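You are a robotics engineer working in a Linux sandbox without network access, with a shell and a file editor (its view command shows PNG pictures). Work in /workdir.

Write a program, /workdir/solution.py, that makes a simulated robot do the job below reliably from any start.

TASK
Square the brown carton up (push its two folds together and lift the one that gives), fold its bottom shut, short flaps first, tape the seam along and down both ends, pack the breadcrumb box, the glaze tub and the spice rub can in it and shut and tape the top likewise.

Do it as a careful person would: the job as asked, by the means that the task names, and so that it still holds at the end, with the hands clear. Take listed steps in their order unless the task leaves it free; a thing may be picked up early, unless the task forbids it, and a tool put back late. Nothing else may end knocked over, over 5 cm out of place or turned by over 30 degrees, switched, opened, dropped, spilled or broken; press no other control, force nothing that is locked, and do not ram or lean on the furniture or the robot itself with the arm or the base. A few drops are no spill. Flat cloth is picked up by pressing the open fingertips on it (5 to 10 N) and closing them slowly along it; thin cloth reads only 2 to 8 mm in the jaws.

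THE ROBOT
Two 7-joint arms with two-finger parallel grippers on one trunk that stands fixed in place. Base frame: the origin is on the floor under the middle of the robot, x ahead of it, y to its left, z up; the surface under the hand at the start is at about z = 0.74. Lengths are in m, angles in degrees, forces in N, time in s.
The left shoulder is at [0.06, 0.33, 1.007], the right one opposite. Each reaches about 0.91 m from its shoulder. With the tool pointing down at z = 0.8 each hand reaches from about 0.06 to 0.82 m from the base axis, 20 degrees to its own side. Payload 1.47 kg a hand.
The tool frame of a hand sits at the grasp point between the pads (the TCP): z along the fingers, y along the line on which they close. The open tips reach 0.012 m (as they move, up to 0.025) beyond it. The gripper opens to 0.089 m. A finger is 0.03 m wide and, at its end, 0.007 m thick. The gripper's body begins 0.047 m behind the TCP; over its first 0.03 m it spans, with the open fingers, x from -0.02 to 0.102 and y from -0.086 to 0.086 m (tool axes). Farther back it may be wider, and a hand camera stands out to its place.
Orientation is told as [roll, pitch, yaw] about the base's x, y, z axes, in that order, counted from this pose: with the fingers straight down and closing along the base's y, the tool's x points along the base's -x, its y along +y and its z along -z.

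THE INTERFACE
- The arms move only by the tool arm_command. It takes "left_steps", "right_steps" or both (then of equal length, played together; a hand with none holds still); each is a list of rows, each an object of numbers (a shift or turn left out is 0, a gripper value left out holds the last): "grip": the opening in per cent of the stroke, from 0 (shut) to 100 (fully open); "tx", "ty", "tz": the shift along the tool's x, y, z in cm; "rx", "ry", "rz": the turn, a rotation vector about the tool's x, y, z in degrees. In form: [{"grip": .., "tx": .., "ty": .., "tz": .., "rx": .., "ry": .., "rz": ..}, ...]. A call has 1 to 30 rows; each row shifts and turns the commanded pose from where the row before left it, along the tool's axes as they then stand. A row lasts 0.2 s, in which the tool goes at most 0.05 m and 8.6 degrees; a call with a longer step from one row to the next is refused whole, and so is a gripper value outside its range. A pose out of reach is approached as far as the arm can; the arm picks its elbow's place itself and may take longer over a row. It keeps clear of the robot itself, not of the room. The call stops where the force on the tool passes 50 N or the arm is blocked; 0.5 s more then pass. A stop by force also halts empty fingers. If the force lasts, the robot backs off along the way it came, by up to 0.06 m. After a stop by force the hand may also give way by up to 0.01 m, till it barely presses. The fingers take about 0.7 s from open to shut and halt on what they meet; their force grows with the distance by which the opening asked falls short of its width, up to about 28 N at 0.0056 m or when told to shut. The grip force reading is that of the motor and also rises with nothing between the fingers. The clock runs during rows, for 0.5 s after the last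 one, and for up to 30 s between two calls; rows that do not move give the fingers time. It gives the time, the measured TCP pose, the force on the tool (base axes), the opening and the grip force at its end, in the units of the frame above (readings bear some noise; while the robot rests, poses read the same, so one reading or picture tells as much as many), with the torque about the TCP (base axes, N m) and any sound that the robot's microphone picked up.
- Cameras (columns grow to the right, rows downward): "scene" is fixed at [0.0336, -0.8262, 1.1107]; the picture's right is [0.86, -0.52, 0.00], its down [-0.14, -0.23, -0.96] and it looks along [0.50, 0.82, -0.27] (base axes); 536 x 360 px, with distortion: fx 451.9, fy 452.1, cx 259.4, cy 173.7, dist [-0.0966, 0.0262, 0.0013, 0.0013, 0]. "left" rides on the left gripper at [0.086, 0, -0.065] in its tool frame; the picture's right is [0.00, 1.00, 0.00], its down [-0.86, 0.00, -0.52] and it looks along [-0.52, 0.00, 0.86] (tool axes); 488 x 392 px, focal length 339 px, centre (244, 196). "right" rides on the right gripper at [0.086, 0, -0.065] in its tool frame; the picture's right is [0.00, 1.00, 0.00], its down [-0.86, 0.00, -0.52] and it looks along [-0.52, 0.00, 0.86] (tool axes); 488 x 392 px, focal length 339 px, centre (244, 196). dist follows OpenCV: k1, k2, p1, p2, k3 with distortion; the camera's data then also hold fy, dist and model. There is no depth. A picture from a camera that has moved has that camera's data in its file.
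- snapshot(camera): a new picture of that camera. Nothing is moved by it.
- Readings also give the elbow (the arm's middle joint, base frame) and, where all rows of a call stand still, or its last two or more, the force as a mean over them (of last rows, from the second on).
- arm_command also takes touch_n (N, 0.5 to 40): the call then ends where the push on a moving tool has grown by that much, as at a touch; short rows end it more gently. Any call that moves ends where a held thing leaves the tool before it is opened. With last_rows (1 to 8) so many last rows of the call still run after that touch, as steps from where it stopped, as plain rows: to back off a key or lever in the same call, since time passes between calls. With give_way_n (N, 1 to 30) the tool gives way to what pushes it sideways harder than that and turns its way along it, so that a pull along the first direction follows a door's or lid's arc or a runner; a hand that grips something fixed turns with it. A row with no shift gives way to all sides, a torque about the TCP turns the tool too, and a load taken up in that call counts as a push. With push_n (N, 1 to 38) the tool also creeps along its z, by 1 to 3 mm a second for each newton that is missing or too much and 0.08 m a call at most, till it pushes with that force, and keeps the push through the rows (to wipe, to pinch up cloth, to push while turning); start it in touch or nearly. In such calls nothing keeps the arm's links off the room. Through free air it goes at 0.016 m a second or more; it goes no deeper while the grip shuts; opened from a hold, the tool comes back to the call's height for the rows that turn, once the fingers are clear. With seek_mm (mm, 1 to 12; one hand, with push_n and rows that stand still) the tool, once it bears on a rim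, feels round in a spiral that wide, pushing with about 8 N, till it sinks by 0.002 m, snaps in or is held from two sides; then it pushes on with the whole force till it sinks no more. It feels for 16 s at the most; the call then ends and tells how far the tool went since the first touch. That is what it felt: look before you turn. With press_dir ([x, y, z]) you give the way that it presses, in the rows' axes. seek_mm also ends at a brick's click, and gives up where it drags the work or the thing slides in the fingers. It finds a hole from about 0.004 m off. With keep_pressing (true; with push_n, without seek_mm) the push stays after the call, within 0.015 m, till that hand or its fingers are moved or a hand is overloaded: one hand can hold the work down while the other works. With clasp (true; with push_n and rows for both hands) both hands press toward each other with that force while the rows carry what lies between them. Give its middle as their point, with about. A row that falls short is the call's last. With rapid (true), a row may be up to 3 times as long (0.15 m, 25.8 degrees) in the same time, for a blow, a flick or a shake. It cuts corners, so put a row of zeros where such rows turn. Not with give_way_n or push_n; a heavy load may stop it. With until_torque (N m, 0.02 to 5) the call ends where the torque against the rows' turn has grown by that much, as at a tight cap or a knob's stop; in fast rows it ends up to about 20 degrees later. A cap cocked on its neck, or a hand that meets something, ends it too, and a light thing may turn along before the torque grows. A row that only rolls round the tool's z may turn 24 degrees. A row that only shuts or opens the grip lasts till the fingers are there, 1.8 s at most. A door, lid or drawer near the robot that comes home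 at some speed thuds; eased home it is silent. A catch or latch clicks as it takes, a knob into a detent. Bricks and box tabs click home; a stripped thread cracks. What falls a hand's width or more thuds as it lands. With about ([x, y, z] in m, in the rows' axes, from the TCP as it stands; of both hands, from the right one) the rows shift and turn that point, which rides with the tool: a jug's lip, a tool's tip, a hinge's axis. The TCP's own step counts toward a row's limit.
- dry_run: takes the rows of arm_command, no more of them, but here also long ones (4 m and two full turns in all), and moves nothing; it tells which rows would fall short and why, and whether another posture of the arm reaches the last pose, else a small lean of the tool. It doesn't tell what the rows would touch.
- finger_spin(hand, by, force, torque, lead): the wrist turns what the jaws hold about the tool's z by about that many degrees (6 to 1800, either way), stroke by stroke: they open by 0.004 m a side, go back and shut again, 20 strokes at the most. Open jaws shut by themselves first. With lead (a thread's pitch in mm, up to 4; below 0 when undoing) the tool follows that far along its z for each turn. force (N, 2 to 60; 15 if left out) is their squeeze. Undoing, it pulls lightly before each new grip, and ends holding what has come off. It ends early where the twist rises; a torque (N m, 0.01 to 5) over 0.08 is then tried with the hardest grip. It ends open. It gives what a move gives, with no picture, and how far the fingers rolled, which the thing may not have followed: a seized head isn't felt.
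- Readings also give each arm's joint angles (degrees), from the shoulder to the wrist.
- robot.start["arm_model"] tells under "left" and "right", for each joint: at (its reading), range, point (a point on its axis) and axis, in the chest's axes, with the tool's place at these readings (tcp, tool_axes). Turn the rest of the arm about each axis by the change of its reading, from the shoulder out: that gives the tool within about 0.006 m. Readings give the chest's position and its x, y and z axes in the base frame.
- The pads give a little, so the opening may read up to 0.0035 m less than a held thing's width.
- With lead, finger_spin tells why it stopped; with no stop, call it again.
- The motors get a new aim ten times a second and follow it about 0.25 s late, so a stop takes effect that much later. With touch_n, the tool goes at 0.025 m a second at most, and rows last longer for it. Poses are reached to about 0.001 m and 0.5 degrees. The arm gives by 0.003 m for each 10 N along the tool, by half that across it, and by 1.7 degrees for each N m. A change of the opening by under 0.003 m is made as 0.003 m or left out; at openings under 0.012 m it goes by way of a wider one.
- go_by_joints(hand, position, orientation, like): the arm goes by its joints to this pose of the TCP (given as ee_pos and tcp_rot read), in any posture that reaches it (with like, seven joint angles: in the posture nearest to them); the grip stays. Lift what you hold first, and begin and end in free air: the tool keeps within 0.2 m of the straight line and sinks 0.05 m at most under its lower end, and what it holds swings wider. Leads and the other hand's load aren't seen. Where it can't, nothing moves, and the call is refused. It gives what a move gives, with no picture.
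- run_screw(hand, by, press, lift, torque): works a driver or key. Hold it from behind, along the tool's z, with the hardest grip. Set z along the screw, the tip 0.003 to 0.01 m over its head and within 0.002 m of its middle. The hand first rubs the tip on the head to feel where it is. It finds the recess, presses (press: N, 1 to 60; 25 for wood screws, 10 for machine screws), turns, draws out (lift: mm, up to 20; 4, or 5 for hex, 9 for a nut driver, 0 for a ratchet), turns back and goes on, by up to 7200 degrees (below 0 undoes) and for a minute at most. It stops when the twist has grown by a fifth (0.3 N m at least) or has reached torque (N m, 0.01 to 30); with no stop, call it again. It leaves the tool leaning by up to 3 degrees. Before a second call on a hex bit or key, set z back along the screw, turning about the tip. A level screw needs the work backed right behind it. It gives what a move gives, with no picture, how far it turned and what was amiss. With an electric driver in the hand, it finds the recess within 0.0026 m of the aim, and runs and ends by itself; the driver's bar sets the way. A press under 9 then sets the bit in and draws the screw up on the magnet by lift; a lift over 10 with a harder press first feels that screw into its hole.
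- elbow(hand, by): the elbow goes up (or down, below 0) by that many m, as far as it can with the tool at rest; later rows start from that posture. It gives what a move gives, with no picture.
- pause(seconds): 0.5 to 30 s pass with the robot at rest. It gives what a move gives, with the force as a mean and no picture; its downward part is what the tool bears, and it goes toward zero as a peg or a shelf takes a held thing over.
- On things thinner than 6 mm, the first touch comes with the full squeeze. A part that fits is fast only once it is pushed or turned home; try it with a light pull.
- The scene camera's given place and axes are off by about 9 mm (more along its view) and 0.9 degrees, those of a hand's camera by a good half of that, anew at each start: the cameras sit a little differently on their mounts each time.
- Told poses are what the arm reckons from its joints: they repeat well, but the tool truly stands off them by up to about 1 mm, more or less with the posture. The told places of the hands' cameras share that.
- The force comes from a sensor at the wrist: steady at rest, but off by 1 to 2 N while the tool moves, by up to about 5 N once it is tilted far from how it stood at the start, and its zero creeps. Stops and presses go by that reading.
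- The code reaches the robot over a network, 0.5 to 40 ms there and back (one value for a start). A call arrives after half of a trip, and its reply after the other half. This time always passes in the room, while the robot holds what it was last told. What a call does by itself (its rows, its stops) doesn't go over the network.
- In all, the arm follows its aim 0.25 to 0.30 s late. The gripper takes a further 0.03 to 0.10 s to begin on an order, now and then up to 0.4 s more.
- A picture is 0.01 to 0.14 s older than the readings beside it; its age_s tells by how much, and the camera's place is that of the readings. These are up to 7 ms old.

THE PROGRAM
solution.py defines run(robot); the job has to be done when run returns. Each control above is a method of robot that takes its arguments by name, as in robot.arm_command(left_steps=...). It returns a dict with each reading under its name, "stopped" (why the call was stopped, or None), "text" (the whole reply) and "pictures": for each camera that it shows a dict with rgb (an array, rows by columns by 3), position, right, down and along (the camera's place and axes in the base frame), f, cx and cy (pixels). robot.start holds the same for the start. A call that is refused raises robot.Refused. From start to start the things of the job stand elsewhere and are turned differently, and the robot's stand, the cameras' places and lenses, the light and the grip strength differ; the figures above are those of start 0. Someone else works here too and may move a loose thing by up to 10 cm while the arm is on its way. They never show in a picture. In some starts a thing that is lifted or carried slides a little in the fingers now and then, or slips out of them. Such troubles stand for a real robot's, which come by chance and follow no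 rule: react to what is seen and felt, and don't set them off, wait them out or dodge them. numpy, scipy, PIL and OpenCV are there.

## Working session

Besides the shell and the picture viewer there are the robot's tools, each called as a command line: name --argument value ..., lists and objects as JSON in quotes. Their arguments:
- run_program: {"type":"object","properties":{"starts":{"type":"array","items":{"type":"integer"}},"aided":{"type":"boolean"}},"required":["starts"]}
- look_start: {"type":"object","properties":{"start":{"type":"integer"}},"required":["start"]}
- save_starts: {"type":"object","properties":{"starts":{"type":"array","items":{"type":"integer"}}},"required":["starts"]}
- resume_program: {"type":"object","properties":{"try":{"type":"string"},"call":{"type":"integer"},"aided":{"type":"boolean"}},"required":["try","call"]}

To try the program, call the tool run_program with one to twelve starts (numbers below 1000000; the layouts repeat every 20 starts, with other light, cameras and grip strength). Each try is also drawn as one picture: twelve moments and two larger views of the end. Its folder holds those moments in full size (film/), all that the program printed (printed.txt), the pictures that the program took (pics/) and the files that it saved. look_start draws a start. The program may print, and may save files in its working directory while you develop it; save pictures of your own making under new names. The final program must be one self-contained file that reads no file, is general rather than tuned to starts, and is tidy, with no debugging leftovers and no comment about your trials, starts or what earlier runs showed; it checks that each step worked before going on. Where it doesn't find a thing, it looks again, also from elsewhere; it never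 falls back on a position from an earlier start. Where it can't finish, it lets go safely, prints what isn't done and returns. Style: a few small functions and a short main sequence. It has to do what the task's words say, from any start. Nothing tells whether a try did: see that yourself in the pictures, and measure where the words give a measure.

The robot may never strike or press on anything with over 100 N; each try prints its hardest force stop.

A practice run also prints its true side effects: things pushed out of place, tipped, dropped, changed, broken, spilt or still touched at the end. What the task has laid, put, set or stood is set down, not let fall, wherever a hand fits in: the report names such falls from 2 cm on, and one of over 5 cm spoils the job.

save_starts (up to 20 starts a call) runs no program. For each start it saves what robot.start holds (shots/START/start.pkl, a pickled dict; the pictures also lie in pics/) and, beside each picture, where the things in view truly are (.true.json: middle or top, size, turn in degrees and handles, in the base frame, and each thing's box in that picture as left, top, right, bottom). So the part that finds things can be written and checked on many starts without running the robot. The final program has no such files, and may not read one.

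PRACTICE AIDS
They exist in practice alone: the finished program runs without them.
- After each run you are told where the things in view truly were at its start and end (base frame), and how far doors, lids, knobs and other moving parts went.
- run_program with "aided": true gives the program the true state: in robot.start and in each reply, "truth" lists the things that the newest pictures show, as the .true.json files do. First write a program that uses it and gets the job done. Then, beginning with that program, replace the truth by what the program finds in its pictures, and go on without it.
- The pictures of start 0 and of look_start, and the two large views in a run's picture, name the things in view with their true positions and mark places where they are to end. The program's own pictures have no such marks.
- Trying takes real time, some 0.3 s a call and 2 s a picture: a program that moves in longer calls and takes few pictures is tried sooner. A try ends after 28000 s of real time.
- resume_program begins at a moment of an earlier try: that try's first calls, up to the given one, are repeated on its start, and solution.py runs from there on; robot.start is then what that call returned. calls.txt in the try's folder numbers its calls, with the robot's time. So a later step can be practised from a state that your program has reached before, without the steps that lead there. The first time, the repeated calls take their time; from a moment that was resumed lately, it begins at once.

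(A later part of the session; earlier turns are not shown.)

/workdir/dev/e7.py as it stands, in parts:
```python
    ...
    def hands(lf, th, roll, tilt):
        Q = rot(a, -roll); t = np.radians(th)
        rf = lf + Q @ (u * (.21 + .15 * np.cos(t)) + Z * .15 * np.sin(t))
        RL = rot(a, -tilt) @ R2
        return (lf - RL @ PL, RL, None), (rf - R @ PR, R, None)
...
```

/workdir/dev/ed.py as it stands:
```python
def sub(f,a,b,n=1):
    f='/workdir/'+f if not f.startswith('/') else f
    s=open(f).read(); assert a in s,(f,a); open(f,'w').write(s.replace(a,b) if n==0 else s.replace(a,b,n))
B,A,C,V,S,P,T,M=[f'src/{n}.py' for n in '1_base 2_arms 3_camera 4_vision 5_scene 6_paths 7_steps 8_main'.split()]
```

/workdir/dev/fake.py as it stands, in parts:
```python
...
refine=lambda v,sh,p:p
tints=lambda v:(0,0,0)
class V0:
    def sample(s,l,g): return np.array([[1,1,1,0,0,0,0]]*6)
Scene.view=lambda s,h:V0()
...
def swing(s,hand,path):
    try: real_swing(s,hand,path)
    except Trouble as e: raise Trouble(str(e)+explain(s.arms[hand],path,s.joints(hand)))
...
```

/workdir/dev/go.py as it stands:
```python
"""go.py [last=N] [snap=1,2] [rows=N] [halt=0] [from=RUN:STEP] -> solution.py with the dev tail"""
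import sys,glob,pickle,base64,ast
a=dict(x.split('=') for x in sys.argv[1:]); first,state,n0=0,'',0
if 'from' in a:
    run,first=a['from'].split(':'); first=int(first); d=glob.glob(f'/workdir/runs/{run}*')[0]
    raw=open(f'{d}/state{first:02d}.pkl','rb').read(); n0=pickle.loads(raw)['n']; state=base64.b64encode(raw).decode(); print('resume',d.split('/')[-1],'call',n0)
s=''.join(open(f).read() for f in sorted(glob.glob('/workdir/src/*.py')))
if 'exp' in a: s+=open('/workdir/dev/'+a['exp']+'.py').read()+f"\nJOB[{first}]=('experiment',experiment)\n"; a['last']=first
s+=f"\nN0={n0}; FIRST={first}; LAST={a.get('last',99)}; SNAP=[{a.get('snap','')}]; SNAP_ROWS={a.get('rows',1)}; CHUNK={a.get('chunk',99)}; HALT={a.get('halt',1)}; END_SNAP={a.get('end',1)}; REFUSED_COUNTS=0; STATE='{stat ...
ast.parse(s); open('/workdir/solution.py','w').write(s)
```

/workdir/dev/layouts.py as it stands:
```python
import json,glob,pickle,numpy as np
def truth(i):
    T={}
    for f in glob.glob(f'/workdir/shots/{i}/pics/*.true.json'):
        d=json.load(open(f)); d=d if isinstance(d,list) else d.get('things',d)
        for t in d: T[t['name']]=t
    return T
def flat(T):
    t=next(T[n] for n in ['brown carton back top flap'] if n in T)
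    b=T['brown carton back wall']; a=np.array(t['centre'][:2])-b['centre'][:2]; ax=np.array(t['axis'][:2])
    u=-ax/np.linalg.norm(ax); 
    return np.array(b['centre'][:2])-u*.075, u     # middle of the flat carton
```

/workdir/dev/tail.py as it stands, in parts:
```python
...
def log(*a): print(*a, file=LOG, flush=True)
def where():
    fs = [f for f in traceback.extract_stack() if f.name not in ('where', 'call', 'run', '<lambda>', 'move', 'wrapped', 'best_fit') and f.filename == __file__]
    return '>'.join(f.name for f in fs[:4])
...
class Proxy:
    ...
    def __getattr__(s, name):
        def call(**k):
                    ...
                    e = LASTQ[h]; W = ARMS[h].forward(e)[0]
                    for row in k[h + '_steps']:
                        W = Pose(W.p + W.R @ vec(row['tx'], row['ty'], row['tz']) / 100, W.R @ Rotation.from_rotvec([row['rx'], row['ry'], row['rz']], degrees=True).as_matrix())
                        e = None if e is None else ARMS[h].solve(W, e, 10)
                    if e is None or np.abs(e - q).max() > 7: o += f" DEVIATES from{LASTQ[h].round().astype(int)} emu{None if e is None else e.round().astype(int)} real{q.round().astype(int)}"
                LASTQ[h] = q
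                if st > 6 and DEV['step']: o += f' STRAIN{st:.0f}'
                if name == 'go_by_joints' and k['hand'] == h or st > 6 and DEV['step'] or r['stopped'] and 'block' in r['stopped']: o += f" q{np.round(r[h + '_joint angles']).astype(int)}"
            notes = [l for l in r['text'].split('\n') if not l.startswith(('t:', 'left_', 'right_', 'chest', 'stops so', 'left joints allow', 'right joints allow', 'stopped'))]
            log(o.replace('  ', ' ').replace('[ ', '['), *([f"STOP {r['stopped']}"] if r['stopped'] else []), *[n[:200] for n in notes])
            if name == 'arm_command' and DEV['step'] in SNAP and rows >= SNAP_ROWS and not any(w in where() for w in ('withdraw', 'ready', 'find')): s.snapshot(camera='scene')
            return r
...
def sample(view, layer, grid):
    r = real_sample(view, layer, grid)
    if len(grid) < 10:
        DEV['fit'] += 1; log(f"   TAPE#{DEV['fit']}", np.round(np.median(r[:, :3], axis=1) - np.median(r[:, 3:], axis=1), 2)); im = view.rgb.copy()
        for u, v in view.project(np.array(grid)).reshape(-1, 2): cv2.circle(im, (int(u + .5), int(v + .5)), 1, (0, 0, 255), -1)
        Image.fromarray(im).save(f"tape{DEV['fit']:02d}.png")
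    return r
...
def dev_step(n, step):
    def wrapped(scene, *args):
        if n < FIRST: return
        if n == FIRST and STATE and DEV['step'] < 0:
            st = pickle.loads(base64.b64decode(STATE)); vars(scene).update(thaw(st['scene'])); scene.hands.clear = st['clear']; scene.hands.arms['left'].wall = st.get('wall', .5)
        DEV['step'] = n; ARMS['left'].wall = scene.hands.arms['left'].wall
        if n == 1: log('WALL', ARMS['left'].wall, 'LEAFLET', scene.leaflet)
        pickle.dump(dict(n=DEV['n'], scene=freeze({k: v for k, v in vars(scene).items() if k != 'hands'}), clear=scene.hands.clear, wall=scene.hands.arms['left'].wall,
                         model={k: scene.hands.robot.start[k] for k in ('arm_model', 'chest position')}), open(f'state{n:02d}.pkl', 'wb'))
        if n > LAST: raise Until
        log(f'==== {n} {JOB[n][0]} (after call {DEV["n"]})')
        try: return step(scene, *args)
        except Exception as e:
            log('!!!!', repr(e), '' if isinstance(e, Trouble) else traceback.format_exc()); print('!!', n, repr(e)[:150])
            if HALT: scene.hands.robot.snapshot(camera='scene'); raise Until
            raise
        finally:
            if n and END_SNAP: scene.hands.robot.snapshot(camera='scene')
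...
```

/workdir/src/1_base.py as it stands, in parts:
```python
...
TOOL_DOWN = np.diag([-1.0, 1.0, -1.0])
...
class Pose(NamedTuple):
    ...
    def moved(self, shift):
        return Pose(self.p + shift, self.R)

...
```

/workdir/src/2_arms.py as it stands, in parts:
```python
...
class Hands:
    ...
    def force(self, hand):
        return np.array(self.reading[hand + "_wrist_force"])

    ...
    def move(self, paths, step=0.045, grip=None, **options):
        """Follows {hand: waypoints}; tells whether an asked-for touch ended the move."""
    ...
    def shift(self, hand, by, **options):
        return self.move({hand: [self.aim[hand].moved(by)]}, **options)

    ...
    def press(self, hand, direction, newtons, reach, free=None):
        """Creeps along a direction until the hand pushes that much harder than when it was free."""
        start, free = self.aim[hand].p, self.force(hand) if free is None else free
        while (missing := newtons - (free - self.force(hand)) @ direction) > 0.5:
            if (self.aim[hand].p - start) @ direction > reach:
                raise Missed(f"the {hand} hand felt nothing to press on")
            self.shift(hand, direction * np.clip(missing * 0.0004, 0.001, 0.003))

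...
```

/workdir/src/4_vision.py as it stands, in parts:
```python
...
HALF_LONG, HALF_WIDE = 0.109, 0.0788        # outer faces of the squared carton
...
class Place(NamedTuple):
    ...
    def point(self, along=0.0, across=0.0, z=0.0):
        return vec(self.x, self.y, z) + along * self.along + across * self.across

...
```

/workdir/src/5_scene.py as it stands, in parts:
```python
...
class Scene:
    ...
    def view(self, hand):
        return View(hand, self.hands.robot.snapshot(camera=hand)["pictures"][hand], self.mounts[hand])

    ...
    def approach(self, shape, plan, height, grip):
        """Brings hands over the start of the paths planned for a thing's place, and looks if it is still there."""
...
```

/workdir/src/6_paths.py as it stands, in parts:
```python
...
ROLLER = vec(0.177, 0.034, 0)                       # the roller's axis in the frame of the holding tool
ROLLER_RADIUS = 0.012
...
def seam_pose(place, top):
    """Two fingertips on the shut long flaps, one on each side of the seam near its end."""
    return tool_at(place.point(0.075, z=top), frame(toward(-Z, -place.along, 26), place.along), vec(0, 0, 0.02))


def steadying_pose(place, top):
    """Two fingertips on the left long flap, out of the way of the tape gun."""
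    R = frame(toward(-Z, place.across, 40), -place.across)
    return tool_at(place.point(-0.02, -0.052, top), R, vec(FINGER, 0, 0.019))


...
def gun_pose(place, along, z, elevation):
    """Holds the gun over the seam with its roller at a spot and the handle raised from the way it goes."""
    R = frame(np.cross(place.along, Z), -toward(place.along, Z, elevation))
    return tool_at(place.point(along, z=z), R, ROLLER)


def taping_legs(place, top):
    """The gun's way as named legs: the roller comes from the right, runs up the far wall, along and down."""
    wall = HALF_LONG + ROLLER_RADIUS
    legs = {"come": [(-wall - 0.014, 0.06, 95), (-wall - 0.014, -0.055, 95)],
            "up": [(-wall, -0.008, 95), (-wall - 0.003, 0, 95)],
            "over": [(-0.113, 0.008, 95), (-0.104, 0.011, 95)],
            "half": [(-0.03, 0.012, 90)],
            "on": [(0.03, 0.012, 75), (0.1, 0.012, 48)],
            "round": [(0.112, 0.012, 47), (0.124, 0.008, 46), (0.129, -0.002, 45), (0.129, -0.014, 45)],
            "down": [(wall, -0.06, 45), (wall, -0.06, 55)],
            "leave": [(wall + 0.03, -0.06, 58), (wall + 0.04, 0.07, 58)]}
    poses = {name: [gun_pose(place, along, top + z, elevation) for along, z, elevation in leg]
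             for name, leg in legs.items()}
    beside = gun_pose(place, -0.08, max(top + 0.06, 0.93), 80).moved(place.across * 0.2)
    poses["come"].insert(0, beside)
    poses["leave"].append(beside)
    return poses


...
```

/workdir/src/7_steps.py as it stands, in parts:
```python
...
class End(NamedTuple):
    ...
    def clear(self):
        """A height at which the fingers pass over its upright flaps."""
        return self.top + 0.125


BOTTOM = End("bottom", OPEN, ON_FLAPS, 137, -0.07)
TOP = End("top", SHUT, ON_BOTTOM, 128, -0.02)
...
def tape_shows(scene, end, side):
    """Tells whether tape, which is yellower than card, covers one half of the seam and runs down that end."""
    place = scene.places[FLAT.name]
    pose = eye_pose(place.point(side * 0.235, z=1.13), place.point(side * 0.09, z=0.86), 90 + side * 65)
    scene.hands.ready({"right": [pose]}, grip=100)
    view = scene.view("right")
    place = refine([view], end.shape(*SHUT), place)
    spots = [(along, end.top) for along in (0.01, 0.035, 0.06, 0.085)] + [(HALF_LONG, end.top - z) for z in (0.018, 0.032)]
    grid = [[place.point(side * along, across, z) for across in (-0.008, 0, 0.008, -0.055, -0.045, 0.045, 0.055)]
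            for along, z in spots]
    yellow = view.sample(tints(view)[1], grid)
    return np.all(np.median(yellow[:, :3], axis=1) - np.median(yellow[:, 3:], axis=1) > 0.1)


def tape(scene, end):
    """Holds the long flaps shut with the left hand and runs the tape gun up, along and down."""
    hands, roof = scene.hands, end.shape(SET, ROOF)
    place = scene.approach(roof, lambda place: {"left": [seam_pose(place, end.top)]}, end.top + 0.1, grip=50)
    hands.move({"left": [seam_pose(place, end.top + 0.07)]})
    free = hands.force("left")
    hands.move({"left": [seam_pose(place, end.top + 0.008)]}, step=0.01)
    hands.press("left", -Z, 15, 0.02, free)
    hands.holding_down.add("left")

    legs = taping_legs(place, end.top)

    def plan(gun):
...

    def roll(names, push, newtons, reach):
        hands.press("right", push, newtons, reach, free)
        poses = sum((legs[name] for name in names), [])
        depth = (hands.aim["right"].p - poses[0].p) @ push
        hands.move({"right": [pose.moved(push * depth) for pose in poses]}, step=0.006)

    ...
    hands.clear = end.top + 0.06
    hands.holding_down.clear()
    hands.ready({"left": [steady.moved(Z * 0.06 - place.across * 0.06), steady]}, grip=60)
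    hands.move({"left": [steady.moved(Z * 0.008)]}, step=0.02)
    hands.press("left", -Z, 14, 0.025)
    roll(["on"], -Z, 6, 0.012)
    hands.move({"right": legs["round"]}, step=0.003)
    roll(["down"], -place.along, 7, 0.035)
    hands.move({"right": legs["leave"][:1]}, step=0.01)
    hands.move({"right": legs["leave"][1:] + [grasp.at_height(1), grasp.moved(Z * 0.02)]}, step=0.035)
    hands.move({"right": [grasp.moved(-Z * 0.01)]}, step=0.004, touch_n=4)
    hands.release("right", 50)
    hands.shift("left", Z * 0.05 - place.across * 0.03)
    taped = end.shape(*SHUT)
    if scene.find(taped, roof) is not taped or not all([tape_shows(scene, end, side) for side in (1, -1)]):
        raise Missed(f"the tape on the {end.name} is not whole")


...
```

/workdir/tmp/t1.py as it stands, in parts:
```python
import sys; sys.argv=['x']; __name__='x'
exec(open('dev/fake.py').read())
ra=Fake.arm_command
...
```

```bash
cd /workdir; python3 - <<'E'
exec(open('dev/ed.py').read())
s=open(P).read(); a=s.index('    wall = HALF_LONG + ROLLER_RADIUS'); b=s.index('    poses = {name: [gun_pose(')
s=s[:a]+'''    wall = HALF_LONG + ROLLER_RADIUS
    legs = {"come": [(-wall - 0.014, 0.06, 95), (-wall - 0.014, -0.052, 95)],
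            "up": [(-wall, -0.052, 95), (-wall, 0, 95), (-wall, 0.014, 95), (-0.116, 0.022, 95)],
            "half": [(-0.106, 0.012, 95), (-0.03, 0.011, 90)],
            "on": [(-0.03, 0.012, 90), (0.03, 0.01, 75), (0.1, 0.007, 48), (0.113, 0.007, 46), (0.128, 0.008, 45),
                   (0.132, 0.002, 45)],
            "down": [(wall, 0.002, 45), (wall, -0.05, 45), (wall, -0.05, 55)],
            "leave": [(wall + 0.03, -0.05, 58), (wall + 0.04, 0.07, 58)]}
'''+s[b:]
open(P,'w').write(s)
s=open(T).read(); a=s.index('    def roll(names'); b=s.index('    hands.move({"right": legs["leave"][:1]}')
s=s[:a]+'''    def roll(name, push, newtons, reach):
        hands.press("right", push, newtons, reach, free)
        depth = (hands.aim["right"].p - legs[name][0].p) @ push
        hands.move({"right": [pose.moved(push * depth) for pose in legs[name][1:]]}, step=0.005)

    free = hands.force("right")
    roll("up", place.along, 6.5, 0.04)
    roll("half", -Z, 6, 0.025)
    steady = steadying_pose(place, end.top)
    hands.move({"left": stepping_off[1:]}, step=0.03)
    hands.swing("left", [steady.moved(Z * 0.08 - place.across * 0.16), steady])
    hands.move({"left": [steady.moved(Z * 0.04), steady.moved(Z * 0.008)]}, step=0.025, grip=60)
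    hands.press("left", -Z, 14, 0.025)
    roll("on", -Z, 6, 0.012)
    roll("down", -place.along, 6.5, 0.035)
'''+s[b:]
open(T,'w').write(s)
sub(T,'''    place = scene.approach(roof, lambda place: {"left": [seam_pose(place, end.top)]}, end.top + 0.1, grip=50)
''','''    place = scene.approach(roof, lambda place: {"left": seam_path(place, end.top)}, end.top + 0.1, grip=50)
    stepping_off = seam_path(place, end.top)
''')
sub(P,'''def steadying_pose(''','''def seam_path(place, top):
    """From the seam up and out of the tape gun's way."""
    pose = seam_pose(place, top)
    return [pose, pose.moved(Z * 0.05), pose.moved(Z * 0.08 - place.across * 0.18)]


def steadying_pose(''')
sub(T,'''    hands.shift("left", Z * 0.05 - place.across * 0.03)
''','''    hands.shift("left", Z * 0.05 - place.across * 0.03)
    hands.holding_down.clear()
''')
sub(T,'''    yellow = view.sample(tints(view)[1], grid)
    return np.all(np.median(yellow[:, :3], axis=1) - np.median(yellow[:, 3:], axis=1) > 0.1)''','''    _, yellow, light = tints(view)
    looks = view.sample(np.dstack([yellow, np.log(light) / 2]), grid)
    return np.all(np.linalg.norm(np.median(looks[:, :3], axis=1) - np.median(looks[:, 3:], axis=1), axis=1) > 0.1)''')
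sub(T,"Tells whether tape, which is yellower than card, covers","Tells whether tape, which is yellower than card or gleams, covers")
sub('dev/tail.py',"np.round(np.median(r[:, :3], axis=1) - np.median(r[:, 3:], axis=1), 2))","np.round(np.linalg.norm(np.median(r[:, :3], axis=1) - np.median(r[:, 3:], axis=1), axis=1), 2))")
sub('dev/fake.py',"tints=lambda v:(0,0,0)","tints=lambda v:(1,1,1)")
sub('dev/fake.py',"np.array([[1,1,1,0,0,0,0]]*6)","np.array([[[1],[1],[1],[0],[0],[0],[0]]]*6)")
sub('dev/tail.py',"            notes = [","""            if 'roll' in where() or '>tape>' in where():
                Pr = Pose(np.array(r['right_ee_pos']), Rotation.from_euler('xyz', r['right_tcp_rot'], degrees=True).as_matrix() @ TOOL_DOWN); pl = DEV['scene'].places['carton']; d = Pr.p + Pr.R @ ROLLER - pl.point()
                o += f" ROLLER {d @ pl.along * 1000:.0f} {(d[2] - (BOTTOM if DEV['step'] < 9 else TOP).top) * 1000:.0f} e{np.degrees(np.arctan2(-Pr.R[2, 0], -Pr.R[:, 0] @ pl.along)):.0f}"
            notes = [""")
sub('dev/tail.py',"        DEV['step'] = n;","        DEV['scene'] = scene; DEV['step'] = n;")
E
STEPS='range(7)' LIM=5 python3 dev/fake.py 7 2 12 1; python3 dev/go.py from=048_start13:6 last=6 snap=6 rows=99 chunk=1
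```

```text
 7 S=0.37 -0.11 F=0.35 -0.11 W=0.38 -0.03 -153 2R:5 6gun0.121 t=277
 2 S=0.38 -0.11 F=0.36 -0.12 W=0.39 -0.06 -157 1L:5 2L:6 6L:8 6gun0.140 t=293
12 S=0.52 -0.15 F=0.47 -0.12 W=0.49 -0.11 -172 t=273
 1 S=0.44 -0.17 F=0.41 -0.13 W=0.44 -0.11 -167 t=296
resume 048_start13 call 128
```

```bash
cd /workdir && wc -l src/*.py
```

```text
   90 src/1_base.py
  267 src/2_arms.py
   99 src/3_camera.py
  177 src/4_vision.py
  142 src/5_scene.py
  173 src/6_paths.py
  361 src/7_steps.py
   11 src/8_main.py
 1320 total
```

resume_program --try "048_start13" --call 128 --aided true

```text
start 13: the program ran to its end; ended at 477 s after 301 calls; force stops 0; side effects: none; picture: runs/049_start13/film.png
truly, at the start (base frame, m): brown carton middle [0.485, -0.113, 0.742], turned -83.0 degrees; breadcrumb box middle [0.422, 0.082, 0.76], turned 53.0 degrees; brown carton inside top [0.441, -0.118, 0.818], turned -83.0 degrees; glaze tub middle [0.575, 0.11, 0.761], turned 133.0 degrees; spice rub can middle [0.486, 0.219, 0.758], turned 28.0 degrees; brown carton back bottom flap middle [0.414, -0.272, 0.751], turned to 0.0 degrees (shut 90.0, open 0.0); brown carton back wall middle [0.502, -0.262, 0.751], turned to 178.0 degrees (shut 90.0, open 0.0); brown carton front bottom flap middle [0.397, -0.123, 0.742], turned to 0.0 degrees (shut 90.0, open 0.0); brown carton left bottom flap middle [0.398, -0.093, 0.748], turned to 0.0 degrees (shut 90.0, open 0.0); brown carton left wall middle [0.482, -0.083, 0.748], turned to 2.0 degrees (shut 90.0, open 0.0); brown carton left top flap middle [0.566, -0.074, 0.748], turned to 0.0 degrees (shut 90.0, open 0.0); brown carton back top flap middle [0.591, -0.252, 0.751], turned to 0.0 degrees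 (shut 90.0, open 0.0); brown carton front top flap middle [0.574, -0.103, 0.742], turned to 0.0 degrees (shut 90.0, open 0.0); red tape gun middle [0.579, -0.453, 0.769], turned -1.0 degrees
truly, at the end (base frame, m): brown carton middle [0.531, -0.037, 0.866], turned -164.0 degrees; breadcrumb box middle [0.422, 0.082, 0.76], turned 53.0 degrees; brown carton inside top [0.552, -0.111, 0.911], turned -164.0 degrees; glaze tub middle [0.575, 0.11, 0.761], turned 133.0 degrees; spice rub can middle [0.486, 0.219, 0.758], turned 28.0 degrees; brown carton right bottom flap middle [0.484, -0.132, 0.913], turned to 90.0 degrees (shut 90.0, open 0.0); brown carton back bottom flap middle [0.557, -0.149, 0.918], turned to 89.4 degrees (shut 90.0, open 0.0); brown carton right wall middle [0.447, -0.141, 0.866], turned to 87.6 degrees (shut 90.0, open 0.0); brown carton back wall middle [0.567, -0.186, 0.866], turned to 92.4 degrees (shut 90.0, open 0.0); brown carton front bottom flap middle [0.542, -0.073, 0.917], turned to 90.3 degrees (shut 90.0, open 0.0); brown carton left bottom flap middle [0.615, -0.091, 0.913], turned to 90.0 degrees (shut 90.0, open 0.0); brown carton right top flap middle [0.447, -0.14, 0.782], turned to -0.0 degrees (shut 90.0, open 0.0); brown carton back top flap middle [0.567, -0.186, 0.778], turned to 0.7 degrees (shut 90.0, open 0.0); red tape gun middle [0.585, -0.455, 0.769], turned -1.0 degrees; brown carton left wall middle [0.652, -0.082, 0.866], turned to 87.6 degrees (shut 90.0, open 0.0); brown carton front top flap middle [0.531, -0.036, 0.778], turned to -0.7 degrees (shut 90.0, open 0.0)
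truly, parts that move: brown carton back bottom flap turns from 90 (shut) to 0 (open) degrees: 0 at the start, -2.1 to 90.3 on the way, 89.4 at the end; brown carton back wall turns from 90 (shut) to 0 (open) degrees: 178 at the start, 45 to 178 on the way, 92.4 at the end; brown carton front bottom flap turns from 90 (shut) to 0 (open) degrees: 0 at the start, 0 to 90.3 on the way, 90.3 at the end; brown carton left bottom flap turns from 90 (shut) to 0 (open) degrees: 0 at the start, 0 to 130.4 on the way, 90 at the end; brown carton left wall turns from 90 (shut) to 0 (open) degrees: 2 at the start, 2 to 135 on the way, 87.6 at the end; brown carton left top flap turns from 90 (shut) to 0 (open) degrees: 0 at the start, 0 to 0 on the way, 0 at the end; brown carton back top flap turns from 90 (shut) to 0 (open) degrees: 0 at the start, 0 to 4.1 on the way, 0.7 at the end; brown carton front top flap turns from 90 (shut) to 0 (open) degrees: 0 at the start, -1.6 to 0.9 on the way, -0.7 at the end
!! 6 Trouble('the right arm has no posture for its next path')
```

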